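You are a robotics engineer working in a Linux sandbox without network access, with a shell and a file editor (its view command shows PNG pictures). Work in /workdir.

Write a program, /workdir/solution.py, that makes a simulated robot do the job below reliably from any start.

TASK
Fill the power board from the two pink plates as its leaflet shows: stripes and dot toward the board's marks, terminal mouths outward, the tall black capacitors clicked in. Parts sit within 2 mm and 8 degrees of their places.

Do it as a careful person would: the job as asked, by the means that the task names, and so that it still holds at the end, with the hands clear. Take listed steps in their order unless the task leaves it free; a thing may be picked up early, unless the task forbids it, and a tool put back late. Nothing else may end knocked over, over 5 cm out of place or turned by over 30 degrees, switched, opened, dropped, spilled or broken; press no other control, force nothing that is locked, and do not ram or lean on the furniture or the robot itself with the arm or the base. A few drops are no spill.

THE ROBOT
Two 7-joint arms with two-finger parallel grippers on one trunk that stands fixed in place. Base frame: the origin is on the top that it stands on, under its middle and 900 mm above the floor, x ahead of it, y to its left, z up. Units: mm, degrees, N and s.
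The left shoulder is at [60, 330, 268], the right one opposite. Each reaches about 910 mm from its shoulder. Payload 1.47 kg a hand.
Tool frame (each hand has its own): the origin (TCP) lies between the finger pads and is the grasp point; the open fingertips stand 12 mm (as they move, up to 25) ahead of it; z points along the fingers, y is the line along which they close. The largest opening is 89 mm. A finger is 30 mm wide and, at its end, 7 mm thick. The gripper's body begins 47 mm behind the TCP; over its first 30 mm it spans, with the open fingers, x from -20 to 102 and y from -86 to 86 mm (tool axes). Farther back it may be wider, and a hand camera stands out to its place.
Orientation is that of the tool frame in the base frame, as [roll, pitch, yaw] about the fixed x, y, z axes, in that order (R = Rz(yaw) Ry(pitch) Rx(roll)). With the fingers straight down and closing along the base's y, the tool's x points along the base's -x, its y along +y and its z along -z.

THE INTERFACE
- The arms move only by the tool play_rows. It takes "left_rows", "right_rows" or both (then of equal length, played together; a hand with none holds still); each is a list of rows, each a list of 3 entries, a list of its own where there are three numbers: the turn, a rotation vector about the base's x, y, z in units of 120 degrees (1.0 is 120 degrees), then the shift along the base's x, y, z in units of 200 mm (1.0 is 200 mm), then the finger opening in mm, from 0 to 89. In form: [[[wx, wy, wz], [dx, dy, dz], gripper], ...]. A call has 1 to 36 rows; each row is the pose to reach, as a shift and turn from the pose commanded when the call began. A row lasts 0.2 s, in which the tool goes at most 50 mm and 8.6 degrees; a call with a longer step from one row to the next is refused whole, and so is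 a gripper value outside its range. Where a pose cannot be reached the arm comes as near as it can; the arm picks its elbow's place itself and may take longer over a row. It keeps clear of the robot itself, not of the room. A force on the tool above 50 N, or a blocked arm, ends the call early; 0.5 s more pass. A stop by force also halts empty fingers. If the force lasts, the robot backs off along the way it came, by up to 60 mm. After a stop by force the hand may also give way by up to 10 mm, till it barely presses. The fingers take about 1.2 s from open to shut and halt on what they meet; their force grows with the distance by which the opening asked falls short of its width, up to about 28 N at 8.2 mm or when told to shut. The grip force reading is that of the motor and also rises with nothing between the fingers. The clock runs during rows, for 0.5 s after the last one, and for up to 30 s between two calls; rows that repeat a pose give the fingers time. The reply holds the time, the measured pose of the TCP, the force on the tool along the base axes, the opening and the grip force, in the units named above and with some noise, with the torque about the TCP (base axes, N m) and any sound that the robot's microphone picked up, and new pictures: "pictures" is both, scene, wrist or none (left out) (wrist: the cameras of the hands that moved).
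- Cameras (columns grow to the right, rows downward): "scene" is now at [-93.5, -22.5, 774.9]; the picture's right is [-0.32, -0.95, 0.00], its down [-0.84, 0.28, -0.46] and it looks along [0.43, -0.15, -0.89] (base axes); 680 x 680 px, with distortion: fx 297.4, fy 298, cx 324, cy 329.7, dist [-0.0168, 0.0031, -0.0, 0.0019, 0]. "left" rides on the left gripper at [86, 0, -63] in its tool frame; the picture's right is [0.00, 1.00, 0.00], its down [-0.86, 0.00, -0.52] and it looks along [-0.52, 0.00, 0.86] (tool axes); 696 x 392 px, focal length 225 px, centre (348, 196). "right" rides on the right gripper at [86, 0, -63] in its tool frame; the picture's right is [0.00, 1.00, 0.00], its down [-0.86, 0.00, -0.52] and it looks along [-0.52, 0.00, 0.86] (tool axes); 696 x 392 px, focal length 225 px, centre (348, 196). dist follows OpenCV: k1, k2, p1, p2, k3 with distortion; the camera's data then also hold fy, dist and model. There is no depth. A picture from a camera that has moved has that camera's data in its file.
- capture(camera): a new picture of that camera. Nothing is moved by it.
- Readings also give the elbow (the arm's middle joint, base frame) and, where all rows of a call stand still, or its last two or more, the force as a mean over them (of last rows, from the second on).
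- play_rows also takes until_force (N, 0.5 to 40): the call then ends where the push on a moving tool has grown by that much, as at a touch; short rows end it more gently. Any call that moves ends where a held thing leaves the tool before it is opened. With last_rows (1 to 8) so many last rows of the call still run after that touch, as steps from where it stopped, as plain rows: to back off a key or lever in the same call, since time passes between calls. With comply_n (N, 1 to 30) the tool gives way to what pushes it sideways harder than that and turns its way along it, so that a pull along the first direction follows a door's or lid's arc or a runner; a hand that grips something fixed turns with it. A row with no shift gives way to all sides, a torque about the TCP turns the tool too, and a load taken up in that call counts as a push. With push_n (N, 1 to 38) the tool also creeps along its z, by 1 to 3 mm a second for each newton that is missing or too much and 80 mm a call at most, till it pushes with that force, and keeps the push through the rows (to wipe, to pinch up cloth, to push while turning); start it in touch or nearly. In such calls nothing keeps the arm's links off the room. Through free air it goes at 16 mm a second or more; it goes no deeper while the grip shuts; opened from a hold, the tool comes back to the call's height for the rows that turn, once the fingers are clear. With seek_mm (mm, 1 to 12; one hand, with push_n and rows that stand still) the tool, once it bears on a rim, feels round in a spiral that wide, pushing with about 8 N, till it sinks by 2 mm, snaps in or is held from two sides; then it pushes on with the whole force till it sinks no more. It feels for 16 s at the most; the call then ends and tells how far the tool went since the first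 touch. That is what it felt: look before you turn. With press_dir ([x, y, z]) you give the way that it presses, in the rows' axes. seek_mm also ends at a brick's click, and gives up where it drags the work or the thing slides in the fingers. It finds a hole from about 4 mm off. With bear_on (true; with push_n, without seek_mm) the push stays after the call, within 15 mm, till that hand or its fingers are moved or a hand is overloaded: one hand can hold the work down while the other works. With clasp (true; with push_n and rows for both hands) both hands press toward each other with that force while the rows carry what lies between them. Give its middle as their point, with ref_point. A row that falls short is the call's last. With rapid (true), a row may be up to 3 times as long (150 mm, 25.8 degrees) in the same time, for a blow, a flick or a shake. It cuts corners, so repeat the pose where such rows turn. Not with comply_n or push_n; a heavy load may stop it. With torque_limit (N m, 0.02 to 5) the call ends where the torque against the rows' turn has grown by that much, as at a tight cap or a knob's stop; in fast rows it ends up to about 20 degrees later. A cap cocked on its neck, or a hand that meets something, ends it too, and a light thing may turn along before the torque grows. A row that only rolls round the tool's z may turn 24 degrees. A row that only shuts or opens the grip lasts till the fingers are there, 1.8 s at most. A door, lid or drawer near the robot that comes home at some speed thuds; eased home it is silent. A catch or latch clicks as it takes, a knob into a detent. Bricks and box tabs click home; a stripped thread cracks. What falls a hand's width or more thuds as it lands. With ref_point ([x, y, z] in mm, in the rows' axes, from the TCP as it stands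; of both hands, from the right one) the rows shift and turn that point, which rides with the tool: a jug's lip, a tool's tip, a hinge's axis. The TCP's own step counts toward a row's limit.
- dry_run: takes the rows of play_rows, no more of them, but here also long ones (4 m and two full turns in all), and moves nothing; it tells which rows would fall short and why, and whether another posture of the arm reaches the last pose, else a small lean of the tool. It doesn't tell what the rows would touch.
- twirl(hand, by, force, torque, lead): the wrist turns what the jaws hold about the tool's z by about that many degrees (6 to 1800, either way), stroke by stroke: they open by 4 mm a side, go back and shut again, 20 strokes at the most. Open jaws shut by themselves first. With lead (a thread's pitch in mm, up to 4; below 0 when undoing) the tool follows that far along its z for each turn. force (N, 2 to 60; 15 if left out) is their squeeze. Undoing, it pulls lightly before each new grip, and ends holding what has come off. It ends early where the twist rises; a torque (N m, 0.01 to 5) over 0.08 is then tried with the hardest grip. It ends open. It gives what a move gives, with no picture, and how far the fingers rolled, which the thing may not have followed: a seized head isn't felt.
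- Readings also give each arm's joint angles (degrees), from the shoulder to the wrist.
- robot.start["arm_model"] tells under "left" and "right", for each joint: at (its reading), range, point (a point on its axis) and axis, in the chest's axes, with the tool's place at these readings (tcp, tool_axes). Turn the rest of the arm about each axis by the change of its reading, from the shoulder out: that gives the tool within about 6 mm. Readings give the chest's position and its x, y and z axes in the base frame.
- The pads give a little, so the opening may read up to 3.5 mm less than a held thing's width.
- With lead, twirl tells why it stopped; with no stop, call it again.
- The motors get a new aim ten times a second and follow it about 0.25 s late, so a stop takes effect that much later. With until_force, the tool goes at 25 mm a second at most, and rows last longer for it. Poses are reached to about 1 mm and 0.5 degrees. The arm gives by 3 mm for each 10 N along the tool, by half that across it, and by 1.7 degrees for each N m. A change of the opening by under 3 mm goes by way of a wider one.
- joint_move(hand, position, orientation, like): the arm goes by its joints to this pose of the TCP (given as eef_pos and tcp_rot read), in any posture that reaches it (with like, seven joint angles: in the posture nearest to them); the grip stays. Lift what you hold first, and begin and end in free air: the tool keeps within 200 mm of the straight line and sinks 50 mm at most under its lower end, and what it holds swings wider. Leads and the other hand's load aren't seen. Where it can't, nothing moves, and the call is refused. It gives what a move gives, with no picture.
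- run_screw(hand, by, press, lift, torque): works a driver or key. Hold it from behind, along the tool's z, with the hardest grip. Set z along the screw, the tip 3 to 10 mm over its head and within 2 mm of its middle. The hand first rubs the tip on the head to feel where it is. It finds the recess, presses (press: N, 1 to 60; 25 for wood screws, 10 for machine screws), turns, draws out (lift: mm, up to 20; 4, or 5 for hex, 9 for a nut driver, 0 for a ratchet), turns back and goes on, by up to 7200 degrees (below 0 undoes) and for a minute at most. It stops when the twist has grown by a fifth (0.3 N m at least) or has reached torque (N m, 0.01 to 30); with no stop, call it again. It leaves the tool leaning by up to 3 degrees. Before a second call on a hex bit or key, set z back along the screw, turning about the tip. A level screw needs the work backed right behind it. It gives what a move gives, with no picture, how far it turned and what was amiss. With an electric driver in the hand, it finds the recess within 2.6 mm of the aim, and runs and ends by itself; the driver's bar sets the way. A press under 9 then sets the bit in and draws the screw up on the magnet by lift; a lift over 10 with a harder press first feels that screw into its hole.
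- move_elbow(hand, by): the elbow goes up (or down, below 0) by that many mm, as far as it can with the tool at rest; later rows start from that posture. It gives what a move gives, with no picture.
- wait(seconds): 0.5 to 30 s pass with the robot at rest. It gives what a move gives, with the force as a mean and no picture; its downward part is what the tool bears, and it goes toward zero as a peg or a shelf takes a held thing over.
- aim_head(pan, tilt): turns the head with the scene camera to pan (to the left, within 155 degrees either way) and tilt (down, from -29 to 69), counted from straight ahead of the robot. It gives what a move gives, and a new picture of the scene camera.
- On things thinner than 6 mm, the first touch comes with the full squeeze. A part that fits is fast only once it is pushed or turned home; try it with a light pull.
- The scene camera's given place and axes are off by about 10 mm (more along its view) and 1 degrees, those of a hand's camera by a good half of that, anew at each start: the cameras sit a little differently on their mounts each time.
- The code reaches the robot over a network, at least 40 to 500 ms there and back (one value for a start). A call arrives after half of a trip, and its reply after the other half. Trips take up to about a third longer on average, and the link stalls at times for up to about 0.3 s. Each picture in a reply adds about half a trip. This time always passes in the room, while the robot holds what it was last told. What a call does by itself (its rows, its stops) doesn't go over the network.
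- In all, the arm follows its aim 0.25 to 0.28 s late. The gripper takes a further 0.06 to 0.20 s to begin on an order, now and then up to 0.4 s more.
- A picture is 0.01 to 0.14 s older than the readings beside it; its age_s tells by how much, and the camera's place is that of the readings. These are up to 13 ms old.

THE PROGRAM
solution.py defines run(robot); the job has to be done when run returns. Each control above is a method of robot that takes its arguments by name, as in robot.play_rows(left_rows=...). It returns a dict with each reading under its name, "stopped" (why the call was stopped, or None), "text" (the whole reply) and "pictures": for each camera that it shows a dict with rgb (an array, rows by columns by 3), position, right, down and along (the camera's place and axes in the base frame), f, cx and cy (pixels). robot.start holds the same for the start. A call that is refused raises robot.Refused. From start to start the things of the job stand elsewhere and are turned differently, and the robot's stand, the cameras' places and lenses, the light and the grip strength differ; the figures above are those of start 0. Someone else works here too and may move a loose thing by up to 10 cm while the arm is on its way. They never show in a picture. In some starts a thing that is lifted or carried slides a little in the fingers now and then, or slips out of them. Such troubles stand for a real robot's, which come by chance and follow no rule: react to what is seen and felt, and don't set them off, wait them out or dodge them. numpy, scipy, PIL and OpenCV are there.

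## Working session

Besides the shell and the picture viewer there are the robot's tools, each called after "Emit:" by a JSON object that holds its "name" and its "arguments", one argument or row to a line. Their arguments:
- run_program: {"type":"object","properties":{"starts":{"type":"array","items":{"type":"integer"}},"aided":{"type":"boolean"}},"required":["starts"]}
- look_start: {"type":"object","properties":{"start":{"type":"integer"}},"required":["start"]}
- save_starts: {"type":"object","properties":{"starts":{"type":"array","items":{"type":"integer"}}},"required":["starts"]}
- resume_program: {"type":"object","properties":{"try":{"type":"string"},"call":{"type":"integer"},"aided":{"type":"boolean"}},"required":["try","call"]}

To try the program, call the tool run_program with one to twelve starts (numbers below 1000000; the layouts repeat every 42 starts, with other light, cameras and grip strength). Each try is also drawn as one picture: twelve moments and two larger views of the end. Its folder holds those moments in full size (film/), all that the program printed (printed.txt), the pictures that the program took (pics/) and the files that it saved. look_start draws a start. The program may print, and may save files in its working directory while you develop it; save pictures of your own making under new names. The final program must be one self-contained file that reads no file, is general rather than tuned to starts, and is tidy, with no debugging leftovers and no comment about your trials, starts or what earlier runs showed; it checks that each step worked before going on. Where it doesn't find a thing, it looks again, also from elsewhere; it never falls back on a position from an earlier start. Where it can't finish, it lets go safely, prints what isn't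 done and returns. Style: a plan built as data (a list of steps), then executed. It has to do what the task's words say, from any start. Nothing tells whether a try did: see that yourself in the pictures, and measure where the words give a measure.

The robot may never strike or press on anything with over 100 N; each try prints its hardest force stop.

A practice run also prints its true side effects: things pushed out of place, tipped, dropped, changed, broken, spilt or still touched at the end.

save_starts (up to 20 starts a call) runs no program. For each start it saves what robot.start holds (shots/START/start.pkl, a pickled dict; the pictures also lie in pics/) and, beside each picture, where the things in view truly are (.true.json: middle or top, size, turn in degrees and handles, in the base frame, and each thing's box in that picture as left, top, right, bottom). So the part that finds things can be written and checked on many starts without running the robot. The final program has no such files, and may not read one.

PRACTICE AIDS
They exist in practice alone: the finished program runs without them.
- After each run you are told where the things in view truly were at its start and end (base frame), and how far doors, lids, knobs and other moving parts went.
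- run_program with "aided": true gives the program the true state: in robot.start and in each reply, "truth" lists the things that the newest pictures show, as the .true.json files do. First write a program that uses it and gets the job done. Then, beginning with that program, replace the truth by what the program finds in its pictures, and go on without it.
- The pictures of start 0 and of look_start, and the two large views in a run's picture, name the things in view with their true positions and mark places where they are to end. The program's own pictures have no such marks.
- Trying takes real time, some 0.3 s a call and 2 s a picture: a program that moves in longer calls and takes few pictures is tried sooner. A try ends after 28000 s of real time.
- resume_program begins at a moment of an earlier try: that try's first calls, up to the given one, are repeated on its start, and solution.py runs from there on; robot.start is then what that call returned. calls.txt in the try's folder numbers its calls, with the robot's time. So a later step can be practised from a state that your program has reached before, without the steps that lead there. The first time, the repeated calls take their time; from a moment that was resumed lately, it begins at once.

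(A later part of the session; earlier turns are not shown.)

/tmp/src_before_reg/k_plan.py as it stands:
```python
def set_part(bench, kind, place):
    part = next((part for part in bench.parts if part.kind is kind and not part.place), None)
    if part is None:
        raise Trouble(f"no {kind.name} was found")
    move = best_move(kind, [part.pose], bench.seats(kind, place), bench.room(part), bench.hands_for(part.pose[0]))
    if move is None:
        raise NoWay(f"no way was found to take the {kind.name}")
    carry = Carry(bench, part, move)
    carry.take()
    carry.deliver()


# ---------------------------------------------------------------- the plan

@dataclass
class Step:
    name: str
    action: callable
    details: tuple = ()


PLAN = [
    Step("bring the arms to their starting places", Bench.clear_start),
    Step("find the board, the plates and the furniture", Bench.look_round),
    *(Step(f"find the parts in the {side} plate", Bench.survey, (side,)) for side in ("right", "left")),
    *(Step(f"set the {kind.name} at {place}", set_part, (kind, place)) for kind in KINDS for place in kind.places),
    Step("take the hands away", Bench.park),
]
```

```bash
cd /workdir && cat src/j_carry.py src/k_plan.py
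```

```text
# ---------------------------------------------------------------- carrying a part

# How far a part may be from where it is thought to sit in the fingers: across them, along their closing, and upward.
GRIPPED = np.array([2, 1, 0.05, 0.1, 0.1, 3])
CARRIED = np.array([0.5, 0.5, 0.05, 0.3, 0.6, 1.5])
SLID = np.array([0.15, 0.3, 4, 0.3, 1.2, 1.5])


def slide_between(earlier, later, kind, held):
    """How far a held part has slid down between two pictures, by the pattern of light on it."""
    def pattern(view, drops):
        pixels = view.project(to_world(compose(view.tool, held), points) - drops[:, None, None] * Z)
        upper, lower = (np.log(view.sample(pixels + (0, side)).clip(0) + 20) for side in (-1, 1))
        return lower - upper

    pose, slides = compose(earlier.tool, held), np.r_[-4:-1.4:0.25, 0, 1:9:0.25]
    points, _, zones = portrait(kind, to_local(pose, earlier.pose[0]), 0.8)
    points = points[(zones == BODY) & ~covered(earlier, to_world(pose, points), ())]
    if len(points) < 50:
        return 0.0
    change = np.abs(pattern(later, slides) - pattern(earlier, np.zeros(1)))
    return slides[np.argmin(np.minimum(change, 0.3).mean(axis=(1, 2)) + 0.001 * abs(slides))]


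class Carry:
    """One move of a part: the hand takes it, brings it over its target, lowers it and lets go."""

    def __init__(self, bench, part, move):
        self.bench, self.part, self.kind, self.hold = bench, part, part.kind, move.hold
        self.aim_at(move.target)
        self.arm = bench.use(move.hand)
        self.held, self.slant = invert(move.hold.tool), False
        self.seen, self.share = None, 0.0
        self.just_checked = bench.checked

    def run(self):
        self.bench.checked = False
        try:
            self.take()
            self.deliver()
        except Trouble:
            self.give_up()
            raise

    def aim_at(self, pose):
        self.place = self.bench.place_of(self.kind, pose)
        self.goal = compose(invert(self.bench.board), pose) if self.place else pose

    @property
    def target(self):
        return compose(self.bench.board, self.goal) if self.place else self.goal

    def tool_for(self, pose):
        return compose(pose, invert(self.held))

    def height(self):
        """Of the held part over its target."""
        return compose(self.arm.pose, self.held)[0][2] - self.target[0][2]

    def is_holding(self):
        return self.arm.load is not None and abs(self.arm.opening - self.hold.width) < 3

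    def low_height(self, pose):
        return carrying_height(to_world(pose, self.kind.hull), self.bench.skyline(self.part))

    @contextmanager
    def trying(self, pose):
        """If what is done within fails, this hand is not to come to a part at that pose in the same way again."""
        try:
            yield
        except Trouble:
            if self.arm.load is None or self.is_holding():
                self.bench.barred.append((self.arm.hand, compose(pose, self.hold.tool)))
            raise

    def hover_over(self, pose):
        """Go to where a free way down begins that brings the hand to the part at that pose."""
        loaded = self.arm.load is not None
        ways = ways_to(self.arm.hand, self.tool_for(pose), self.hold.opening, to_world(self.held, self.kind.hull),
                       self.bench.room(self.part), self.arm.joints, loaded, self.low_height(pose) if loaded else HOVER,
                       strict=False)
        with self.trying(pose):
            way = next(ways, None)
            if way is None:
                raise NoWay(f"there is no room for the hand at the {self.kind.name}")
            self.slant = way.slant
            self.arm.travel(chain([way.joints], (other.joints for other in ways if other.slant == way.slant)),
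                            self.bench.skyline(self.part) if loaded else BENCH_TOP)

    def lift(self, height):
        start = self.arm.aim
        self.arm.glide(shifted(start, Z * PINS_FREE), step=4)
        self.arm.glide(shifted(start, lift_offset(start[1], height, self.slant)), step=15)

    def measure_held(self, view):
        """See how the part sits in the fingers; it is taken to have slid only where that shows clearly."""
        if not self.is_holding():
            raise Trouble(f"the {self.kind.name} is not between the fingers")
        earlier, self.seen = self.seen, view
        slide = slide_between(earlier, view, self.kind, self.held) if earlier else 0
        part, others = Part(self.kind, shifted(compose(view.tool, self.held), -Z * slide)), self.bench.others(self.part)
        closing = view.tool[1][:, 1]
        across = np.cross(closing, Z) / length(np.cross(closing, Z))
        axes = np.c_[across, closing, np.cross(across, closing)]
        firm = np.r_[np.ones(5), 1 if self.hold.rough or self.kind.round else 0.1]     # flat faces lie flat on the fingers
        doubt = SLID if slide else CARRIED if earlier else GRIPPED
        pose, share = fit_part([view], part, doubt * firm, others, axes)
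        if doubt is CARRIED and share < self.share - 0.12:
            slid = fit_part([view], part, SLID * firm, others, axes)
            pose, share = slid if slid[1] > share + 0.15 else (pose, share)
        if share < min(self.share - 0.4, 0.45):
            raise Trouble(f"the {self.kind.name} has turned in the fingers")
        if share > 0.45:
            part.pose, self.share = pose, share
        self.held = compose(invert(view.tool), part.pose)
        self.arm.load = to_world(self.held, self.kind.hull)

    def find_from_above(self, view):
        """Whether the part shows where it is thought to be; if its edges are clear, they give its pose."""
        others = self.bench.others(self.part)
        pose, share = fit_part([view], self.part, STANDING, others, np.eye(3))
        if length(pose[0] - self.part.pose[0]) > (4 if share > 0.6 else 8):
            return False
        shown = is_shown([view], Part(self.kind, pose), share, others)
        if shown and share > 0.6:
            self.part.pose = pose
        return shown

    def take(self):
        arm, part = self.arm, self.part
        arm.move(grip=self.hold.opening)
        self.hover_over(part.pose)
        if not self.find_from_above(arm.look()):
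            self.bench.forget(part)
            raise Trouble(f"the {self.kind.name} is not where it was")
        tool = self.tool_for(part.pose)
        with self.trying(part.pose):
            arm.glide(shifted(tool, Z * PINS_FREE), step=12, until_force=10)
            arm.glide(tool, step=4, until_force=10)
            arm.move(grip=0, rest=2)
            if self.hold.rough and arm.opening > self.hold.width / 3:
                self.hold = replace(self.hold, width=arm.opening)
            if abs(arm.opening - self.hold.width) > 3:
                arm.move(grip=self.hold.opening, rest=1)
                raise Trouble(f"the fingers did not get hold of the {self.kind.name}")
        part.place, self.held = None, compose(invert(arm.pose), part.pose)
        arm.load = to_world(self.held, self.kind.hull)
        self.measure_held(arm.look())
        self.lift(self.low_height(part.pose))
        self.measure_held(arm.look())

    def line_up(self, height, twist=0.0):
        """Bring the part to that height right over its target, by a new picture of both."""
        view = self.arm.look()
        self.measure_held(view)
        if self.place and not self.bench.follow_board(view) and self.height() > 20 and not self.just_checked:
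            raise Trouble("the board is not where it was")
        self.arm.glide(shifted(self.tool_for(turned(self.target, twist)), Z * height), step=12, until_force=10)

    def press(self):
        self.arm.move(shifted(self.arm.aim, -Z * (self.height() + 4)), step=1.5, until_force=6)

    def push_in(self):
        """Lower the pins to their holes and feel for them; gives whether they went in."""
        arm, seated = self.arm, 3.2
        arm.sounds.clear()
        self.press()
        if self.is_holding() and 1.5 < self.height() < PIN_LENGTH - 1:
            self.press()
        touch = self.height()
        if self.is_holding() and touch > seated:
            arm.move(rest=3, push_n=12, seek_mm=4, press_dir=[0, 0, -1])
            arm.relax()
            if touch - self.height() > PIN_LENGTH - 1.3:    # sinking by a pin's length says more than the pictures do
                seated += 1.3
        if self.is_holding() and self.height() < 4.5 and self.awaits_click():
            arm.move(rest=8, push_n=25, press_dir=[0, 0, -1])
            arm.relax()
        return self.is_holding() and self.height() < seated and (not self.awaits_click() or self.is_fast())

    def awaits_click(self):
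        catches = [sound for sound in self.arm.sounds if sound in ("snap", "pop")]
        return self.kind.clicks and self.place is not None and catches[-1:] != ["snap"]

    def is_fast(self):
        """Whether the part stays where it is against a light pull."""
        start = self.arm.aim
        stopped = self.arm.move(shifted(start, Z * 4), step=0.7, until_force=2.5)
        fast = bool(stopped) and self.arm.force[2] < -1.5
        self.arm.move(start, step=2, until_force=6)
        return fast

    def insert(self):
        for twist in (0, 0, 7, -7, 14, -14) if self.kind.round else (0, 0, 2, -2):
            self.line_up(PIN_LENGTH + 2.2, twist)
            if self.push_in():
                return
            self.arm.glide(shifted(self.arm.aim, Z * (PINS_FREE + 3 - self.height())), step=4)
        raise Trouble(f"the {self.kind.name} does not go into its holes")

    def deliver(self):
        self.hover_over(self.target)
        self.line_up(PINS_FREE)
        with self.trying(self.target):
            if self.bench.is_in_holes(self.target):
                self.insert()
            else:
                self.put_down(PINS_FREE + 6)
        self.let_go()

    def put_down(self, depth):
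        self.arm.move(shifted(self.arm.aim, -Z * depth), step=max(1.5, depth / 30), until_force=4)

    def let_go(self):
        """Open, draw back, and see how the part has been left."""
        arm, bench, part = self.arm, self.bench, self.part
        drag = (compose(arm.pose, self.held)[0] - self.target[0]) * (1, 1, 0)
        arm.move(grip=self.hold.opening, rest=1)
        arm.load, part.pose = None, self.target
        bench.forget(part)
        self.lift(HOVER)
        if self.place and part.sure:
            view = arm.look()
            if not bench.follow_board(view):
                bench.follow_board(view, shifted(bench.board, drag))
            part.pose = self.target
            if not pin_stand([view], part, bench.parts) and self.find_from_above(view):
                part.place = bench.place_of(self.kind, part.pose)
                bench.note(part)
                return
        if not examine(bench, self.kind, bench.on_floor(to_world(self.target, self.kind.middle)), [self.target]):
            raise Trouble(f"the {self.kind.name} did not stay as it was put")

    def give_up(self):
        """Leave nothing in the hand: bring the part back, or else set it down where it is."""
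        arm = self.arm
        if self.is_holding():
            with suppress(Trouble):
                arm.rise()
                self.aim_at(self.part.pose)
                self.deliver()
        if arm.load is not None:
            self.part.pose = compose(arm.pose, self.held)
            self.bench.forget(self.part)
            if arm.opening > 4:
                arm.relax()
                self.put_down(to_world(arm.pose, hand_points(arm.opening))[:, 2].min() - 1)
                arm.move(grip=min(arm.opening + 10, WIDE_OPEN), rest=2)
            arm.load = None


# ---------------------------------------------------------------- choosing the next move

MOST_MOVES = 7
STAGE_YAWS = range(0, 360, 20)


def clear_spots(bench, part, on_board=True):
    """Spots on the table, the plates or the board with room round them, where a part can be put down and taken anew."""
    room = bench.room(part)
    spots = bench.on_floor(grid(130, 330, 10).reshape(-1, 3) + HANDIEST_SPOT)
    rims = [abs(box_distance(to_local(floor.pose, spots), (*floor.ranges[:2], (-999, 999)))) for floor in room.floors[1:]]
    bases = [rod_distance(spots, top * (1, 1, 0), top, 110) for top in SHOULDER.values()]
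    space = np.min([distance_from(room.furniture + room.things, spots + Z * 5), *rims, *bases], axis=0)
    space -= length(np.ptp(part.kind.hull, axis=0)) / 2
    usable = (space > 8) & (on_board | (spots[:, 2] < PLATE_HEIGHT + 2))
    merit = np.minimum(space, 35) - np.linalg.norm(spots - HANDIEST_SPOT, axis=1) / 8
    chosen = []
    for spot in spots[usable][np.argsort(-merit[usable])]:
        if len(chosen) < 8 and all(length(spot - other) > 55 for other in chosen):
            chosen.append(spot)
    return chosen


def stages(bench, part, on_board=True):
    """Where a part can be left on its way and has not been yet, as lists of poses with the same side on top."""
    kind, up = part.kind, part.pose[1][2]
    turns = [turn for turn in (0, 180, 90, 270) if all(np.linalg.norm(kind.tips - tip, axis=1).min() < 0.1
                                                       for tip in kind.tips @ rot_z(turn).T)]
    ups = [side for side in rest_ups(kind) if side[2] > -0.5 or not (kind.round or kind is CHOKE)]
    if kind.round and abs(up[2]) < 0.7:
        ups = [rot_z(np.degrees(np.arctan2(up[1], up[0]))) @ side for side in ups]
    spots = clear_spots(bench, part, on_board)
    stops = [[turned(hole, turn) for turn in turns] for hole in bench.free_holes(kind)
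             if on_board or hole[0][2] < PLATE_HEIGHT + 2]
    stops += [[rest_pose(kind, side, spot, yaw) for spot, yaw in product(spots, STAGE_YAWS)]
              for side in sorted(ups, key=lambda side: -2 * side[2] - side @ up)]
    return [poses for stop in stops if (poses := unlike(stop, bench.staged + [part.pose]))]


def unlike(poses, others):
    return [pose for pose in poses
            if all(length(pose[0] - other[0]) > 25 or angle_between(pose[1], other[1]) > 30 for other in others)]


def tipped(kind, pose, up):
    """A pose at rest tipped a little toward that direction being on top; let go, the part settles by itself."""
    rotation = pose[1] @ rot_vec(14 * np.cross(up, pose[1][2]))
    place = about_middle(kind, pose, rotation)[0]
    return place + Z * (to_world(pose, kind.hull)[:, 2].min() - to_world((place, rotation), kind.hull)[:, 2].min()), rotation


def staging_move(bench, part, starts, targets):
    """A move of a part from one of the starts to one of the targets; what is laid down is not turned all the way."""
    if targets[0][1][2, 2] < 0.9:
        targets = [tipped(part.kind, target, starts[0][1][2]) for target in targets]
    return best_move(part.kind, starts, targets, bench.room(part), bench.hands_for(starts[0][0]))


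def good_starts(bench, part, stop, goals):
    """A few poses of a stop from which one move leads to any of the goals."""
    for goal in goals:
        poses = stop
        for _ in range(3):
            move = poses and staging_move(bench, part, poses, goal)
            if not move:
                break
            yield move.start
            poses = unlike(poses, [move.start])


def moves_toward(bench, part, seats):
    """Moves that bring a part to one of the seats, and then such that leave one more move to do, two more, and so on."""
    yield staging_move(bench, part, [part.pose], seats)
    goals, stops = [seats], stages(bench, part)
    while goals:
        nearer, farther = [], []
        for stop in stops:
            start = None
            for start in good_starts(bench, part, stop, goals):
                yield staging_move(bench, part, [part.pose], [start])
            (nearer if start else farther).append(stop)
        turned_over = [stop for stop in nearer if stop[0][1][2] @ part.pose[1][2] < 0.95]
        yield from (staging_move(bench, part, [part.pose], stop) for stop in turned_over)
        goals, stops = nearer, farther


def rough_move(bench, part):
    """A move to a clear spot with the fingers across the part in any direction that they have room for, or None."""
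    points = to_world(part.pose, np.vstack([part.kind.tips] + [solid.corners for solid in part.solids]))
    body, moves = to_world(part.pose, part.kind.hull), []
    targets = [flat_pose(*spot, yaw) for spot in clear_spots(bench, part) for yaw in STAGE_YAWS[::3]]
    for yaw in range(0, 180, 15):
        low, high = (end(points @ rot_z(yaw), axis=0) for end in (np.min, np.max))
        frame = flat_pose(*rot_z(yaw) @ np.r_[(low + high)[:2] / 2, low[2]], yaw)
        along, width, height = high - low
        lump = Lump(to_local(frame, body), {90: Span(width, along / 4, 0.2 * height, 0.8 * height)})
        move = targets and best_move(lump, [frame], targets, bench.room(part), bench.hands_for(frame[0]))
        if move:
            inner = compose(invert(frame), part.pose)
            hold = replace(move.hold, tool=compose(invert(inner), move.hold.tool), rough=True)
            moves.append(Move(move.hand, hold, part.pose, compose(move.target, inner), move.cost + width / 2))
    return min(moves, key=lambda move: move.cost, default=None)


def move_aside(bench, part):
    """A move that takes a part out of the way, or None."""
    moves = (staging_move(bench, part, [part.pose], stop) for stop in stages(bench, part, on_board=False))
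    return next(filter(None, moves), None) or rough_move(bench, part)


def hindrance(bench, part, pose):
    """A part nearby that leaves the hand no room at a part with that pose, or None."""
    near = sorted(bench.others(part), key=lambda other: block_of(other).distance(to_world(pose, part.kind.hull)).min())
    for count in range(min(len(near), 5) + 1):
        if best_move(part.kind, [pose], [pose], bench.room(part, *near[:count]), bench.hands_for(pose[0])):
            return near[count - 1] if count else None
    return None


def next_move(bench, kind, place):
    """A part and its move that bring the filling of a place nearer; parts that have fallen come first."""
    parts = sorted((part for part in bench.parts if part.kind is kind and not part.place),
                   key=lambda part: bench.is_in_holes(part.pose))
    if not parts:
        raise Trouble(f"no {kind.name} was found")
    seats = bench.seats(kind, place)

    def choices():
        blocker = hindrance(bench, parts[0], seats[0])
        yield blocker, blocker and move_aside(bench, blocker)
        for part in parts:
            if kind.clicks and not part.sure:
                for hole in bench.free_holes(kind):
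                    yield part, staging_move(bench, part, [part.pose], [hole, turned(hole, 180)])
            if best_move(kind, [part.pose], [part.pose], bench.room(part), bench.hands_for(part.pose[0])):
                yield from ((part, move) for move in moves_toward(bench, part, seats))
        for part in parts:
            blocker = hindrance(bench, part, part.pose)
            yield blocker, blocker and move_aside(bench, blocker)
            yield part, rough_move(bench, part)

    for part, move in choices():
        if move:
            return part, move
    bench.barred, bench.staged = [], []
    raise Trouble(f"no way was found to bring the {kind.name} to its place")


def set_part(bench, kind, place):
    for _ in range(MOST_MOVES):
        part, move = next_move(bench, kind, place)
        Carry(bench, part, move).run()
        if bench.is_set(place):
            bench.staged.clear()
            return
        if not bench.is_in_holes(move.target):
            bench.staged.append(move.target)
    raise Trouble(f"the {kind.name} did not get to its place")


# ---------------------------------------------------------------- the plan

@dataclass(eq=False)
class Step:
    """An action on the bench. Without a check it is done once it has gone well, and later steps depend on it."""
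    name: str
    action: callable
    check: callable = None
    tries: int = 3


def setting(kind, place):
    return Step(f"set the {kind.name} at {place}", lambda bench: set_part(bench, kind, place),
                lambda bench: bench.is_set(place), tries=6)


PLAN = [
    Step("bring the arms to their starting places", Bench.clear_start),
    Step("find the board, the plates and the furniture", Bench.look_round),
    Step("find the parts in the right plate", lambda bench: bench.survey("right")),
    Step("find the parts in the left plate", lambda bench: bench.survey("left")),
    Step("keep pictures of the bench", Bench.remember),
    Step("take stock after a trouble", take_stock, lambda bench: not bench.in_doubt, tries=8),
    *(setting(kind, place) for kind in KINDS for place in kind.places),
    Step("check the filled board", take_stock, lambda bench: bench.checked),
    Step("take the hands away", Bench.park, lambda bench: bench.working is None),
]


def run(robot):
    """Always do the first step of the plan that is not done, so that what comes undone is made good in order."""
    bench, done, failures = Bench(robot), set(), Counter()

    def undone():
        return [step for step in PLAN if not (step.check(bench) if step.check else step in done)]

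    while step := next((step for step in undone() if failures[step] < step.tries or not step.check), None):
        if failures[step] == step.tries or bench.is_late():
            break
        try:
            step.action(bench)
            done.add(step)
        except Trouble as trouble:
            print(f"Trouble in '{step.name}': {trouble}")
            failures[step] += 1
            bench.back_off(trouble)
    with suppress(Trouble):
        bench.park()
    print("\n".join(f"Not done: {step.name}" for step in undone()) or "The board is filled.")
```

```bash
cd /workdir && cat src/f_look.py src/i_stock.py
```

```text
# ---------------------------------------------------------------- recognising parts by their colours

BODY, RIM, OUTLINE = range(3)
ZONES = np.tile([BODY, BODY, RIM, OUTLINE], 80)
SPINS = np.arange(-180, 180, 2)


def portrait(kind, eye, step):
    """A part as seen from `eye` in its frame: points, their colours, and their zones: body, outline or a rim round it."""
    reach = length(np.ptp(kind.ranges, axis=1)) / 2 + 5
    axes = np.linalg.svd((eye - kind.middle)[None])[2][::-1]
    rays = grid(reach, reach, step) @ axes + kind.middle - eye
    entries = np.array([solid.entry(eye, rays) for solid in kind.solids])
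    depth, shown = entries.min(axis=0), entries.argmin(axis=0)
    gap, (rows, cols) = distance_transform_edt(np.isinf(depth), step, return_indices=True)
    zones = np.select([gap == 0, gap <= 1.2], [BODY, OUTLINE], RIM)
    colours = np.array([colour_index(solid.colour) for solid in kind.solids])[shown[rows, cols]]
    colours[zones == OUTLINE] = EDGE
    return (eye + rays * depth[rows, cols][..., None])[gap < 4], colours[gap < 4], zones[gap < 4]


@lru_cache(maxsize=None)
def sketch(kind, direction):
    """The points and colours of a portrait, cut down to random ones in the order of ZONES."""
    points, colours, zones = portrait(kind, np.array(direction) / length(direction) * 170 + Z * 15, 1.0)
    chosen, random = np.zeros(len(ZONES), int), np.random.default_rng(0)
    for zone in (BODY, RIM, OUTLINE):
        chosen[ZONES == zone] = np.resize(random.permutation(np.flatnonzero(zones == zone)), np.sum(ZONES == zone))
    return points[chosen], colours[chosen]


def likeness(views, kind, rotation, places, count):
    """For each place, how much the pictures look as if the part were there, up to 1."""
    total, seen = np.zeros((2, len(places), 3))
    zones = np.eye(3, dtype=np.float32)[ZONES[:count]]
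    for view in views:
        toward = (view.pose[0] - places) @ rotation - Z * 15
        directions = np.round(3 * toward / np.linalg.norm(toward, axis=1, keepdims=True))
        _, firsts, groups = np.unique(directions @ (1, 8, 64), return_index=True, return_inverse=True)
        for group, first in enumerate(firsts):
            points, colours = (array[:count] for array in sketch(kind, tuple(directions[first])))
            fits, free = view.colour_at(places[groups == group, None] + points @ rotation.T, colours)
            total[groups == group] += fits @ zones
            seen[groups == group] += free @ zones
    weights = (0.35, -0.15, 0.65) if kind.solids[0].colour in ("grey", "mirror") else (0.75, -0.5, 0.25)
    return (total / np.maximum(seen, 0.4 * len(views) * zones.sum(axis=0))) @ weights


def shown_area(views, part, others):
    """The area in mm2, summed over the pictures, in which the part shows its own colours; and that in plain view."""
    matching = plain = 0.0
    for view in views:
        points, colours, zones = portrait(part.kind, to_local(part.pose, view.pose[0]), 0.5)
        points, colours = to_world(part.pose, points[zones == BODY]), colours[zones == BODY]
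        fits, free = view.colour_at(points, colours)
        free = free * ~covered(view, points, others)
        matching, plain = matching + fits @ free / 4, plain + free.sum() / 4
    return matching, plain


def evidence_for(views, part, share, others):
    """How much the pictures speak for a part's pose, by its colours and by the share of its edges that they bear out."""
    matching, plain = shown_area(views, part, others)
    edges = sum(len(edge_samples(view, part.solids, part.pose, others)) for view in views)
    return 0.7 * (matching - plain / 2) + 1.5 * (share - 0.5) * edges


def is_shown(views, part, share, others):
    """Whether a part's colours, its mark and the share of its edges that the pictures bear out say that it is there."""
    if share <= 0.4 or (part.kind.round and is_level(part.pose) and is_mark_elsewhere(views, part, others)):
        return False
    matching, plain = shown_area(views, part, others)
    return share + matching / max(plain, 1) > 0.97


def best_pose(views, kind, rotations, places, count):
    scores = np.array([likeness(views, kind, rotation, places, count) for rotation in rotations])
    turn, place = np.unravel_index(scores.argmax(), scores.shape)
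    return (places[place], rotations[turn]), scores.max()


def find_parts(views, places, wanted):
    """The parts of the wanted kinds that stand on any of the places."""
    guesses = []
    for kind in set(wanted):
        scores = np.max([likeness(views, kind, rot_z(yaw), places, 72) for yaw in range(0, 180, 30)], axis=0)
        for _ in range(wanted.count(kind) + 1):
            if scores.max() < 0.35:
                break
            spot = places[scores.argmax()]
            scores[np.linalg.norm(places - spot, axis=1) < 18] = 0
            pose, score = best_pose(views, kind, [rot_z(yaw) for yaw in range(0, 360, 15)],
                                    spot + grid(3, 3, 1).reshape(-1, 3), 320)
            guesses.append((score, Part(kind, pose)))
    parts = []
    for score, part in sorted(guesses, key=lambda guess: -guess[0]):
        apart = all(length(part.pose[0] - other.pose[0]) > 24 for other in parts)
        if score > 0.5 and apart and sum(other.kind is part.kind for other in parts) < wanted.count(part.kind):
            parts.append(part)
    return parts


def mark_light(views, part, others):
    """For each of the SPINS of a round part about its axis, how clearly its mark shows there; what is hidden does not count."""
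    points, tone = part.kind.pointer
    spun = np.array([to_world(turned(part.pose, spin), points) for spin in SPINS])
    total = np.zeros(len(SPINS))
    for view in views:
        pixels = view.project(spun)
        light = tone * np.log(view.sample(pixels).mean(axis=2).clip(5))
        shown = view.inside(pixels) & ~covered(view, spun.reshape(-1, 3), others).reshape(light.shape)
        if shown.mean() > 0.45:
            total += np.mean((light - np.median(light[shown])) * shown, axis=1)
    return total


def spun_to_mark(views, part, others):
    return turned(part.pose, SPINS[np.argmax(mark_light(views, part, others))])


def is_mark_elsewhere(views, part, others):
    light = mark_light(views, part, others)
    return light.max() > 0.25 + 1.5 * light[abs(SPINS) < 20].clip(0).max()


def pin_stand(views, part, others, margin=3):
    """The pose in which a part stands on its pins, if by that margin it fits better than with the pins sunk; else None."""
    def best_at(height):
        start = shifted(part.pose, Z * height)
        rough = best_pose(views, part.kind, [start[1]], start[0] + grid(6, 6, 1).reshape(-1, 3), 320)[0]
        pose, share = max((fit_part(views, Part(part.kind, guess), NUDGED, others, np.eye(3)) for guess in (start, rough)),
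                          key=lambda fit: fit[1])
        return evidence_for(views, Part(part.kind, pose), share, others) / len(views), pose

    if len(part.kind.pins) < 3:
        return None
    (sunk, _), (standing, pose) = best_at(0), best_at(PIN_LENGTH - 0.3)
    return pose if standing > sunk + margin else None


def measure_standing(views, part, others):
    """Measure a standing part and tell its way round by its marks.

    Gives the share of its edges that the pictures bear out, and by how much evidence that way round fits best.
    """
    def best_fit(starts):
        fits = [fit_part(views, Part(part.kind, start), STANDING, others) for start in starts]
        return max(fits, key=lambda fit: fit[1])

    pose, share = best_fit([part.pose])
    if share < 0.65:
        pose, share = best_fit(compose(part.pose, flat_pose(0, v, 0, turn))
                               for turn, v in product((0, -12, 12, 180, 168, 192), (0, -3, 3)))
    if part.kind.round:
        pose = spun_to_mark(views, Part(part.kind, pose), others)
    ways = []
    for turn in (0,) if part.kind.two_way else (0, 90, 180, 270) if part.kind is BRIDGE else (0, 180):
        way, share = best_fit(compose(pose, flat_pose(u, 0, 0, turn)) for u in (0, -4.5, 4.5))
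        ways.append((evidence_for(views, Part(part.kind, way), share, others), way, share))
    ways.sort(key=lambda item: -item[0])
    evidence, part.pose, share = ways[0]
    return share, evidence - ways[1][0] if len(ways) > 1 else np.inf


def outline_of(points, level):
    """The pose of the least level rectangle round the points, with x along its long side, and its half sides."""
    middle, sides, yaw = cv2.minAreaRect(points[:, :2].astype(np.float32))
    return flat_pose(*middle, level, yaw + 90 * (sides[0] < sides[1])), np.array([max(sides), min(sides)]) / 2


def patches(view, mask, level, least):
    """The poses of the patches of the bench that a picture's mask marks, larger than `least` mm2, largest first."""
    points = grid(210, 500, 4) + (240, -170, level)
    pixels = view.project(points).astype(np.float32)
    marked = cv2.remap(mask.astype(np.uint8), pixels[..., 0], pixels[..., 1], cv2.INTER_NEAREST)
    marked = cv2.morphologyEx(cv2.morphologyEx(marked, cv2.MORPH_OPEN, np.ones((2, 2))), cv2.MORPH_CLOSE, np.ones((5, 5)))
    count, labels = cv2.connectedComponents(marked)
    found = sorted((points[labels == label] for label in range(1, count)), key=len, reverse=True)
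    return [outline_of(patch, level)[0] for patch in found if len(patch) * 16 > least]


def plate_outline(views, middle):
    """The pose and half sides of the top of the pink plate that lies round `middle`."""
    points = grid(160, 160, 1.5) + middle
    fits, free = sum((np.array(view.colour_at(points, 0)) for view in views), np.zeros((2, *points.shape[:2])))
    pink = cv2.morphologyEx((fits > 0.7 * np.maximum(free, 1)).astype(np.uint8), cv2.MORPH_OPEN, np.ones((3, 3)))
    count, labels = cv2.connectedComponents(cv2.morphologyEx(pink, cv2.MORPH_CLOSE, np.ones((13, 13))))
    if count < 2:
        raise Trouble("a pink plate is not where it was seen")
    return outline_of(points[labels == 1 + np.bincount(labels.ravel())[1:].argmax()], middle[2])


def border(view, trait, lines, reach):
    """The level line along which, over `reach`, a picture's trait rises most; a line is (x, y, yaw of the rise)."""
    lines = np.array(lines, float)
    across = np.c_[arc(1, lines[:, 2]), np.zeros(len(lines))][:, None]
    points = lines[:, None] * (1, 1, 0) + np.linspace(*reach, 80)[:, None] * np.cross(Z, across)
    before, after = (cv2.remap(trait, view.project(points + side * across).astype(np.float32), None, cv2.INTER_LINEAR,
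                               borderValue=np.nan) for side in (-3, 3))
    score = np.sort(np.nan_to_num(after - before), axis=1)[:, 20:68].mean(axis=1)
    return lines[score >= score.max() - 0.15 * abs(score.max())].mean(axis=0)


def find_table(view):
    """The pose of the white table's near right corner."""
    blue = view.balanced[2]
    x = border(view, blue, [(x, 0, 0) for x in range(-160, 30)], (-240, -70))[0]
    y = border(view, blue, [(0, y, 90) for y in range(-680, -470)], (-430, -100))[1]
    return flat_pose(x, y, 0, 0)


def find_leaflet(view, table):
    """The pose of the middle of the leaflet's foot, where the table's white turns to cream."""
    red, green, blue = view.balanced
    cream = np.where(blue > 0.4 * np.median(blue), (red + green) / (2 * blue), np.nan).clip(0.9, 1.15)
    lines = [(*to_world(table, (x, 280, 0))[:2], yaw) for x, yaw in product(range(465, 590, 2), range(-12, 13))]
    x, y, yaw = border(view, cream.astype(np.float32), lines, (-180, 180))
    return flat_pose(x, y, 0, yaw)


# ---------------------------------------------------------------- taking stock

def find_board(bench, views):
    """Bring the board's pose up to date, however far it has been moved; it has to be about where its green was seen."""
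    def fits(view, guess):
        near = guess and length(guess[0] - patch[0]) < 25 and angle_between(guess[1], patch[1]) < 15
        return near and bench.follow_board(view, guess)

    patch = like(bench.board_patch, bench.board)
    shifts = sorted(grid(12, 12, 4).reshape(-1, 3), key=length)
    if not (any(fits(view, bench.board) for view in views) or any(fits(view, spot_board(view, BOARD_HEIGHT)) for view in views)
            or any(fits(view, shifted(patch, shift)) for view, shift in product(views[:2], shifts))):
        raise Trouble("the board was not found again")
    bench.follow_board(views[0])


def is_there(views, part, others):
    """Whether the pictures show the part in the holes where it is thought to be; if so, its pose is brought up to date."""
    pose, share = fit_part(views, part, NUDGED, others, np.eye(3))
    there = (length(pose[0] - part.pose[0]) < 4 and is_shown(views, Part(part.kind, pose), share, others)
             and not pin_stand(views, part, others))
    if there:
        part.pose = pose
    return there


def check_parts(bench, views, floor):
    """Strike off the parts on a floor that the pictures do not bear out, and give them."""
    lost = [part for part in bench.parts_on(floor) if not is_there(views, part, bench.others(part))
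            or part.place and part.place != bench.place_of(part.kind, part.pose)]
    bench.forget(*lost)
    return lost


def check_board(bench):
    views = list(islice(bench.views(bench.board_patch[0], BOARD_VIEWS), 4))
    find_board(bench, views)
    check_parts(bench, views, Block(bench.board, PALLET))


def check_plate(bench, side):
    """Check the parts in a plate near which something went wrong, and survey it anew if it has been moved."""
    plate, patch = bench.plates[side], bench.plate_patches[side]
    parts, moved = bench.parts_on(plate), length(patch[0] - plate.pose[0]) > 20
    if parts and (moved or plate.distance(bench.mishap * (1, 1, 0)) < 100):
        bench.use(side)
        views = list(islice(bench.views(plate.pose[0], PLATE_VIEWS), 3))
        moved = len(check_parts(bench, views, plate)) > len(parts) / 2
    if moved:
        bench.forget(*bench.parts_on(plate))
        bench.survey(side)


def enter(bench, views, part):
    """Enter a part that has been recognised; only of one that stands is it taken as sure which way round it is."""
    part.sure = is_level(part.pose)
    if part.sure:
        origin = bench.on_floor(part.pose[0]) if bench.is_in_holes(part.pose) else part.pose[0]
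        part.pose = flat_pose(*origin, yaw_of(part.pose[1]))
        measure_standing(views, part, bench.parts)
        if bench.is_in_holes(part.pose):
            part.pose = pin_stand(views, part, bench.parts, margin=20) or part.pose
        part.place = bench.place_of(part.kind, part.pose)
    bench.note(part)


def examine(bench, kind, spot, expected=()):
    """Look for a part about a spot from close by, and from more sides if that is not clear; gives whether it is there."""
    turn = bench.searches[kind] * 3 % len(CLOSE_VIEWS)
    expected = [*expected, *(hole for hole in bench.free_holes(kind) if length(hole[0] - spot) < 25)]
    for hand in bench.hands_for(spot):
        bench.use(hand)
        viewing = bench.views(spot + Z * 10, CLOSE_VIEWS[turn:] + CLOSE_VIEWS[:turn])
        views = list(islice(viewing, 3))
        if len(views) > 1:
            break
    part, quality = recognise(views, kind, spot, bench.parts, expected) if views else (None, 0)
    if quality > 0.3 and (quality < 1.15 or not part.sure):
        views += islice(viewing, 3)
        part, quality = recognise(views, kind, bench.on_floor(part.middle), bench.parts, expected)
    found = quality > (0.82 if bench.searches[kind] else 0.9)
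    if found:
        enter(bench, views, part)
    return found


def guesses(bench, kind):
    """Spots at which a missing part may be: where one was, where the bench looks other than at first, and elsewhere."""
    def best_in(views):
        found = [guess for view in views for guess in islice(likely_spots(view, kind, bench.open_spots(4)), 3)]
        return [spot for _, spot in sorted(found, key=lambda guess: -guess[0])[:3 + bench.searches[kind]]]

    yield from [bench.on_floor(part.middle) for part in bench.leads if part.kind is kind]
    moves, views = list(zip(bench.floors(), bench.first_poses))[1:], []
    for hand in sorted(PARKED, key=lambda hand: hand != bench.working.hand):
        pairs = [(view, bench.first_views.get((hand, viewpoint), view)) for viewpoint, view in bench.wide_views(hand)]
        yield from best_in(what_is_new(view, first, moves, bench.parts) for view, first in pairs)
        views += [view for view, _ in pairs]
    yield from (hole[0] for hole in bench.free_holes(kind))
    yield from best_in(without(view, bench.parts) for view in views)


def search(bench, kind):
    tried = []
    for spot in guesses(bench, kind):
        if all(length(spot - other) > 16 for other in tried):
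            tried.append(spot)
            if bench.is_late() or examine(bench, kind, spot):
                return
    bench.searches[kind] += 1


def take_stock(bench):
    """See anew where the board, the plates and the parts are, and search for those that are not where they were."""
    bench.overview()
    bench.forget(*(part for part in bench.parts if not bench.is_in_holes(part.pose)))
    check_board(bench)
    for side in sorted(bench.plates, key=lambda side: side != bench.working.hand):
        check_plate(bench, side)
    for kind in bench.missing():
        search(bench, kind)
    bench.in_doubt, bench.checked = False, True
```

```bash
cd /workdir && cat build.py dbg.py exp8.py exp11.py; cat t_sim.py | head -80
```

```text
"""build.py [extra files]: solution.py = src/[a-h]*.py + extras"""
import sys,glob
open('solution.py','w').write(''.join(open(f).read() for f in sorted(glob.glob('src/*.py'))+sys.argv[1:]))


# ---- development logging
import pickle as _pk, time as _tm, traceback as _tb
_log=open('log.txt','w',buffering=1);_views=[];_TR=[];_T={}
np.set_printoptions(precision=2,suppress=True,linewidth=220)
def LOG(*a): print(*a,file=_log)
def _sh(p): return p and np.round(np.r_[p[0],Rotation.from_matrix(p[1]).as_euler('xyz',degrees=True)],2)
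_read=Arm.read;_look=Arm.look
def _r(s,rep):
    _read(s,rep)
    ex={k:v for k,v in rep.items() if k not in s.robot.start and 'mean' not in k and 'allow' not in k and 'so far' not in k and 'stopped' not in k and k!='truth'}
    LOG('    .',s.hand[0],rep['time'],np.round(s.pose[0],1),'q',np.round(s.joints).astype(int),'F',np.round(s.force,1),'g',s.opening,rep[s.hand+'_finger_force'],(rep['stopped'] or '')[:160],ex or '')
def _l(s):
    rep=s.call('capture',camera=s.hand);_TR.append(rep.get('truth') or []);v=View(rep['pictures'][s.hand],s.pose,s.opening,s.camera)
    _pk.dump(dict(hand=s.hand,rgb=v.rgb.astype(np.uint8),tool=v.tool,opening=v.opening,error=s.camera.error,pink=s.camera.pink,f=v.given_focal,cx=v.centre[0],cy=v.centre[1],time=s.reply['time'],truth=rep.get('truth')),open('view%03d.pkl'%len(_views),'wb'))
    LOG('  VIEW',len(_views),{k:x for k,x in rep.items() if k in('heard',)} or '');_views.append(0);return v
Arm.read=_r;Arm.look=_l
def _wrap(owner,name,show):
    d=globals() if owner is None else None
    if (name not in d) if d else not hasattr(owner,name): return
    f=d[name] if d else getattr(owner,name)
    def g(*a,**k):
        t=_tm.process_time()
        try: r=f(*a,**k)
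        except Exception as e:
            if not getattr(e,'_l',0):
                e._l=1;LOG('!!',name,type(e).__name__,e)
                if not isinstance(e,Trouble): LOG(_tb.format_exc())
            raise
        m=show(r,*a)
        if m is not None: LOG(' ',name,m,'(%.1fs)'%(_tm.process_time()-t))
        return r
    if d: d[name]=g
    else: setattr(owner,name,g)
_depth=[0]
_ms=measure_standing
def measure_standing(v,p,o):
    _depth[0]+=1;r=_ms(v,p,o);_depth[0]-=1;LOG('  part',p.kind.name,_sh(p.pose)[[0,1,2,5]],'%.2f %.0f'%r);return r
_rc=recognise
def recognise(v,k,s,o,e):
    _depth[0]+=1;r=_rc(v,k,s,o,e);_depth[0]-=1;LOG('  recognise',k.name,len(v),np.round(s),'q %.2f'%r[1],r[0] and (np.round(r[0].middle,1),'up',r[0].pose[1][2],r[0].sure),[(t['centre'],t['tilt']) for t in _TR[-1] if _same(k,t) and length(np.array(t['centre'][:2])-s[:2])<40]);return r
def _same(kind,t):
    return kind.name.split()[0].split('-')[0] in t['name'] and kind.name.split()[-1] in t['name']
_it=is_there
def is_there(v,p,o):
    _depth[0]+=1;p0=p.pose;pose,share=fit_part(v,p,NUDGED,o,np.eye(3));m,pl=shown_area(v,Part(p.kind,pose),o);r=_it(v,p,o);_depth[0]-=1
    LOG('  is_there',p.kind.name,r,'share %.2f colour %.2f'%(share,m/max(pl,1)),_sh(compose(invert(p0),pose)),p.place and _sh(compose(invert(_B[0].seats(p.kind,p.place)[0]),pose))[[0,1,5]]);return r
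_B=[];_bi=Bench.__init__
def _b(s,r): _bi(s,r);_B.append(s)
Bench.__init__=_b
_nm=lambda p:p.kind.name if hasattr(p,'kind') else 'assembly'
_wrap(None,'fit_part',lambda r,v,p,*a:None if _depth[0] else '%s share %.2f moved %s'%(_nm(p),r[1],_sh(compose(invert(p.pose),r[0]))))
_wrap(None,'calibrate',lambda r,c,S,b:'%s %.2f %s %s'%(_sh(r[0]),r[1],c.error,[len(x[1]) for x in S]))
_wrap(Bench,'follow_board',lambda r,b,*a:'%s %s'%(r,_sh(b.board)[[0,1,2,5]]))
_wrap(None,'spot_board',lambda r,*a:str(r and _sh(r)[[0,1,2,5]]))
_wrap(None,'patches',lambda r,*a:str([np.round(_sh(p)[[0,1,5]]).tolist() for p in r]))
_wrap(None,'find_parts',lambda r,*a:len(r))
_ci=Carry.__init__
def _c(s,b,p,m):
    R=m.hold.tool[1]
    LOG('== %s %s from %s to %s tool %s -> %s cost %.1f'%(p.kind.name,m.hand+' ROUGH'*m.hold.rough,_sh(m.start),_sh(m.target),np.round(_sh(compose(m.start,m.hold.tool))),np.round(_sh(compose(m.target,m.hold.tool))[3:]),m.cost));_ci(s,b,p,m)
Carry.__init__=_c
_wrap(Carry,'measure_held',lambda r,s,*a:_sh(compose(s.held,s.hold.tool)))
_wrap(Carry,'push_in',lambda r,s:'%s height %.2f'%(r,s.height()))
_wrap(Carry,'is_fast',lambda r,s:str(r))
_wrap(Carry,'let_go',lambda r,s:'place %s off %s'%(s.part.place,_sh(compose(invert(s.target),s.part.pose))))
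_wrap(Carry,'find_from_above',lambda r,s,v:'%s colour %.2f'%(r,np.divide(*shown_area([v],s.part,s.bench.others(s.part)))))
_wrap(Carry,'give_up',lambda r,s:'done')
_wrap(Course,'wander',lambda r,*a:str(r and len(r)))
_wrap(None,'next_move',lambda r,*a:'')
_wrap(None,'examine',lambda r,b,k,s,*a:'%s %s'%(k.name,r))
_wrap(None,'search',lambda r,b,k:'missing %s'%[k.name for k in b.missing()])
_wrap(None,'find_table',lambda r,*a:str(r[0]))
_wrap(None,'find_leaflet',lambda r,*a:str(_sh(r)))
for _n in ('check_parts',): _wrap(None,_n,lambda r,*a:'lost %s'%[p.kind.name for p in r])
def _step(st):
    f=st.action
    def g(b): LOG('####',st.name);return f(b)
    st.action=g
for _s in PLAN: _step(_s)
_run=run
def run(robot):
    t0=_tm.process_time();_run(robot);b=_B[0];bad=[];worst=[0,0]
    if 'truth' in robot.start and b.board:
        b.use('right');n=len(_TR);list(islice(b.views(b.board[0],BOARD_VIEWS+tuple(((x,y),130,0,-25) for x in (-50,50) for y in (-70,70)))  ,0,None,2));b.park()
        T=[t for tr in _TR[n:] for t in tr];pal=[t for t in T if 'pallet' in t['name']][-1];B=flat_pose(*pal['centre'][:2],19,pal['yaw'])
        for k in KINDS:
            for pl in k.places:
                c=to_world(b.board,np.r_[pl,0]+k.middle-Z*PIN_LENGTH/2);m=[t for t in T if _same(k,t) and length(t['centre']-c)<8]
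                if not m: bad.append(k.name[:6]+' unseen');continue
                t=m[-1];dy=wrap(t['yaw']-yaw_of(b.board[1]));dy=wrap(2*dy)/2 if k.two_way else dy;e=length(t['centre']-c);worst=np.maximum(worst,[e,abs(dy)])
                if e>2 or abs(dy)>5 or t['tilt']>2: bad.append('%s %.1f %.0f t%s'%(k.name[:6],e,dy,t['tilt']))
    print('views',len(_views),'worst',np.round(worst,1),bad,'cpu %.0f'%(_tm.process_time()-t0))
for _n in ('take','line_up','insert','deliver','hover_over'): _wrap(Carry,_n,lambda r,*a:None)
for _n in ('travel','glide','call'): _wrap(Arm,_n,lambda r,*a:None)


# ---- practice only: let the part fall at a random moment of some carries
_rng=np.random.default_rng();_swing=Arm.swing;_deliver=Carry.deliver;_armed=[0];_count=[0]
def _dl(s):
    routine=s.bench.is_in_holes(s.part.pose) and s.place
    if routine and _count[0]<DROPS and _rng.random()<RATE*(1.6 if len(s.kind.places)==1 else 0.8):
        _count[0]+=1;arm=s.arm;go=arm.travel
        def travel(choices,blocks=BENCH_TOP):
            del arm.travel;stops=arm.course(blocks).route(arm.joints,choices)
            if not stops: raise NoWay('no way')
            pts=[arm.joints]+stops;f=_rng.uniform(0,1)*len(stops);k=int(f)
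            for q in stops[:k]+[pts[k]+(f-k)*(pts[k+1]-pts[k])]:
                for j in split_leg(arm.hand,arm.joints,q): arm.pass_between(arm.joints,j)
            d=(s.target[0]-arm.pose[0])*(1,1,0)
            arm.move(shifted(arm.aim,d/max(1,length(d))*_rng.uniform(0,10)),grip=s.hold.opening+4,step=6,rest=4);arm.move(shifted(arm.aim,Z*25));arm.move(grip=0,rest=2)
            LOG('#### FORCED DROP',s.kind.name);raise Trouble('forced drop')
        arm.travel=travel
    try: _deliver(s)
    finally: s.arm.__dict__.pop('travel',None)
Carry.deliver=_dl
DROPS,RATE=1,0.1


# ---- practice only: record the checks, and after the job stand some parts on their pins
_cases=[];_l2=Arm.look
def _l3(s):
    v=_l2(s);v.index=len(_views)-1;return v
Arm.look=_l3
def _case(tag,views,p,others,**k):
    _cases.append(dict(tag=tag,views=[v.index for v in views],kind=p.kind.name,pose=p.pose,place=p.place,others=[(o.kind.name,o.pose) for o in others],board=_B[0].board,pins=list(_ON),**k));_pk.dump(_cases,open('cases.pkl','wb'))
_ON=[];_it2=is_there;_ffa=Carry.find_from_above;_mh=Carry.measure_held
def is_there(v,p,o): _case('there',v,p,o);return _it2(v,p,o)
def _f(s,v): _case('above' if s.part in s.bench.parts else 'left',[v],s.part,s.bench.others(s.part));return _ffa(s,v)
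def _m(s,v,doubt=CARRIED):
    _case('held',[v],s.part,s.bench.others(s.part),held=s.held,share=s.share,gripped=doubt is GRIPPED,hold=s.hold.tool,width=s.hold.width);return _mh(s,v,doubt)
Carry.find_from_above=_f;Carry.measure_held=_m
_run2=run
def run(robot):
    _run2(robot);b=_B[0];rng=np.random.default_rng();LOG('#### ON PINS')
    for kind in (CHOKE,TRANSFORMER,BRIDGE,RELAY):
        p=next((p for p in b.parts if p.kind is kind and p.place),None)
        m=p and best_move(kind,[p.pose],[p.pose],b.room(p),('left','right'))
        if not m: LOG('no move',kind.name);continue
        try:
            c=Carry(b,p,m);c.just_checked=True;place=p.place;c.take();c.line_up(PINS_FREE)
            c.arm.glide(shifted(c.arm.aim,rot_z(rng.uniform(0,360))@X*2.6));c.put_down(PINS_FREE+6);LOG('put at height',c.height());_ON.append(kind.name)
            c.arm.move(grip=c.hold.opening,rest=1);c.arm.load=None;p.pose=c.target;b.forget(p);c.lift(HOVER);v=c.arm.look();b.follow_board(v);p.pose=c.target;c.find_from_above(v);p.pose=c.target;p.place=place
            _case('close',list(islice(b.views(b.on_floor(p.middle)+Z*10,CLOSE_VIEWS),3)),p,b.others(p));b.note(p)
        except Trouble as t: LOG('exp trouble',t);b.back_off(t)
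    for hand in ('left','right'):
        b.use(hand);views=list(islice(b.views(b.board[0],BOARD_VIEWS),4));b.follow_board(views[0])
        for p in b.parts: is_there(views,copy(p),b.others(p))
    b.park()
"""t_sim.py FIRST LAST [v]: random drops, the real planner/Carry/Arm on a kinematic stand-in robot"""
import sys,time,re
from layouts import *
import dev as M
from multiprocessing import Pool
class Fake:
    class Refused(Exception): pass
    def __init__(s):
        s.q={h:PARKED[h].copy() for h in PARKED};s.g={h:88. for h in PARKED};s.width=0;s.n=0;s.start=s.rep()
    def rep(s,stopped=None):
        r=dict(stopped=stopped,text='',time=0)
        for h,q in s.q.items():
            p=tool_pose(h,q);r.update({h+'_eef_pos':p[0],h+'_tcp_rot':Rotation.from_matrix(p[1]).as_euler('xyz',degrees=True),h+'_joint angles':q,h+'_grip_width':s.g[h],h+'_wrist_force':np.zeros(3)})
        return r
    def joint_move(s,hand,position,orientation,like): s.q[hand]=np.array(like);s.n+=1;return s.rep()
    def play_rows(s,**k):
        h='left' if 'left_rows' in k else 'right';p=tool_pose(h,s.q[h])
        for w,d,g in k[h+'_rows']:
            q=follow(h,s.q[h],(p[0]+np.array(d)*200,rot_vec(np.array(w)*120)@p[1]))
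            if q is None and abs(s.q[h][1])<8: q=next(postures(h,(p[0]+np.array(d)*200,rot_vec(np.array(w)*120)@p[1]),s.q[h]),None)
            if q is None:
                if 'V' in __import__('os').environ: print('SHORT',h,s.q[h].round(),p[0].round(),np.array(d)*200,np.array(w)*120,__import__('traceback').format_stack()[-4][-70:])
                return s.rep('fell short')
            s.q[h]=q;s.g[h]=g if g else s.width
        return s.rep()
def world(s):
    board,parts,plates=layout(s);r=Fake();b=Bench(r);b.board,b.parts,b.plates=board,parts,dict(zip(PARKED,plates));b.calibrated=set(PARKED)
    b.holes={'left':[Part(p.kind,p.pose) for p in parts[:7]],'right':[Part(p.kind,p.pose) for p in parts[7:]]};F=b.furniture;furnish(b,table_of(s));F[:]=b.furniture;b.furniture=F
    return b,r
Arm.look=lambda s:None
Carry.measure_held=lambda *a:None;Carry.find_from_above=lambda *a:True;Bench.follow_board=lambda *a:True
def _lu(s,height,twist=0): s.arm.glide(shifted(s.tool_for(s.target),Z*height))
Carry.line_up=_lu;Carry.insert=lambda s:s.line_up(0);Carry.put_down=lambda s,d:s.line_up(0)
RNG=[None];NOTE=[]
def _ex(b,kind,spot,expected=()):
    n=0
    for hand in b.hands_for(spot):
        b.use(hand);n=len(list(islice(b.views(spot+Z*10,CLOSE_VIEWS),3)))
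        if n>1: break
    if n<2: NOTE.append('FEWVIEWS')
    p=expected[0];r=RNG[0]
    if not b.is_in_holes(p):
        up=p[1][2]
        up=up*(1,1,0)/length(up[:2]) if kind.round and abs(up[2])<.7 else max(rest_ups(kind),key=lambda u:u@up)
        ax=np.cross(p[1]@up,Z);R=rot_z(r.normal(0,2))@rot_vec(np.degrees(ax))@p[1];mid=b.on_floor(to_world(p,kind.middle))+np.r_[r.normal(0,1.2,2),0]
        o=mid-(R@kind.middle)*(1,1,0);p=(o+Z*(mid[2]-to_world((o,R),kind.hull)[:,2].min()),R)
    b.parts.append(Part(kind,p,p[1][2,2]>.99,b.place_of(kind,p)));return True
M.examine=_ex
def scene(n):
    r=RNG[0]=np.random.default_rng(n);b,rob=world(n%42);steps=[(k,p) for k in KINDS for p in k.places];i=r.integers(len(steps))
    for kind,place in steps[:i]:
        p=next(p for p in b.parts if p.kind is kind and not p.place);p.pose,p.place=b.seats(kind,place)[0],place
    K,place=steps[i];p=next(p for p in b.parts if p.kind is K and not p.place);b.forget(p);seat=b.seats(K,place)[0];room=b.room()
    while True:
        f=r.uniform();spot=b.on_floor(p.pose[0]*f+seat[0]*(1-f)+np.r_[r.normal(0,35,2),0]);U=rest_ups(K)
        up=U[r.integers(6 if K.round else 4)] if r.random()<.78 else U[-1-r.integers(1+(len(K.pins)>2))]
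        if K is CHOKE and up[2]<-.5: continue
        if K.round and abs(up[2])<.5: up=rot_z(r.uniform(0,60))@up
        pose=rest_pose(K,up,spot,r.uniform(0,360));H=to_world(pose,K.hull)
        if gap(room.things+room.floors+room.furniture,H)>-.3 and np.ptp(b.on_floor(H)[:,2])<1 and H[:,1].min()>b.table[0][1]: break
    b.parts.append(Part(K,pose,up[2]>.5));return b,rob,K,place
def att(p):
    z=p[1][2,2];return 'up' if z>.9 else 'down' if z<-.9 else 'side'
def one(n):
    b,rob,K,place=scene(n);part=b.parts[-1];out=['%d %s %s %s'%(n,K.name[:9],att(part.pose),part.middle.round().astype(int))];t=time.time();NOTE.clear();cnt=[0]
    def run(s):
        m=s._m;p=s.part;rob.width=s.hold.width;cnt[0]+=1;lean=[np.degrees(np.arcsin(-compose(x,m.hold.tool)[1][2,0])) for x in (m.start,m.target)]
        out.append('ROUGH '*m.hold.rough+'%s%s %s(%d,%d c%.0f)'%('' if p.kind is K else '['+p.kind.name[:5]+']',m.hand[0],'SEAT' if s.place else 'hole' if b.is_in_holes(m.target) else att(m.target),*lean,m.cost));_run(s)
    Carry.run=run
    for k in range(4):
        try: set_part(b,K,place);break
        except Trouble as e: out.append('!'+str(e)[:34]);b.back_off(e)
    else: out.append('FAIL')
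    return ' '.join(out+NOTE)+' %.0fs'%(time.time()-t),cnt[0]
_run=Carry.run;_ci=Carry.__init__
def _c(s,b,p,m): s._m=m;_ci(s,b,p,m)
Carry.__init__=_c
if __name__=='__main__':
    N=range(int(sys.argv[1]),int(sys.argv[2])) if len(sys.argv)==3 else [int(a) for a in sys.argv[2:]]
    for r,c in Pool(2).imap_unordered(one,N): print(r,flush=True)
```

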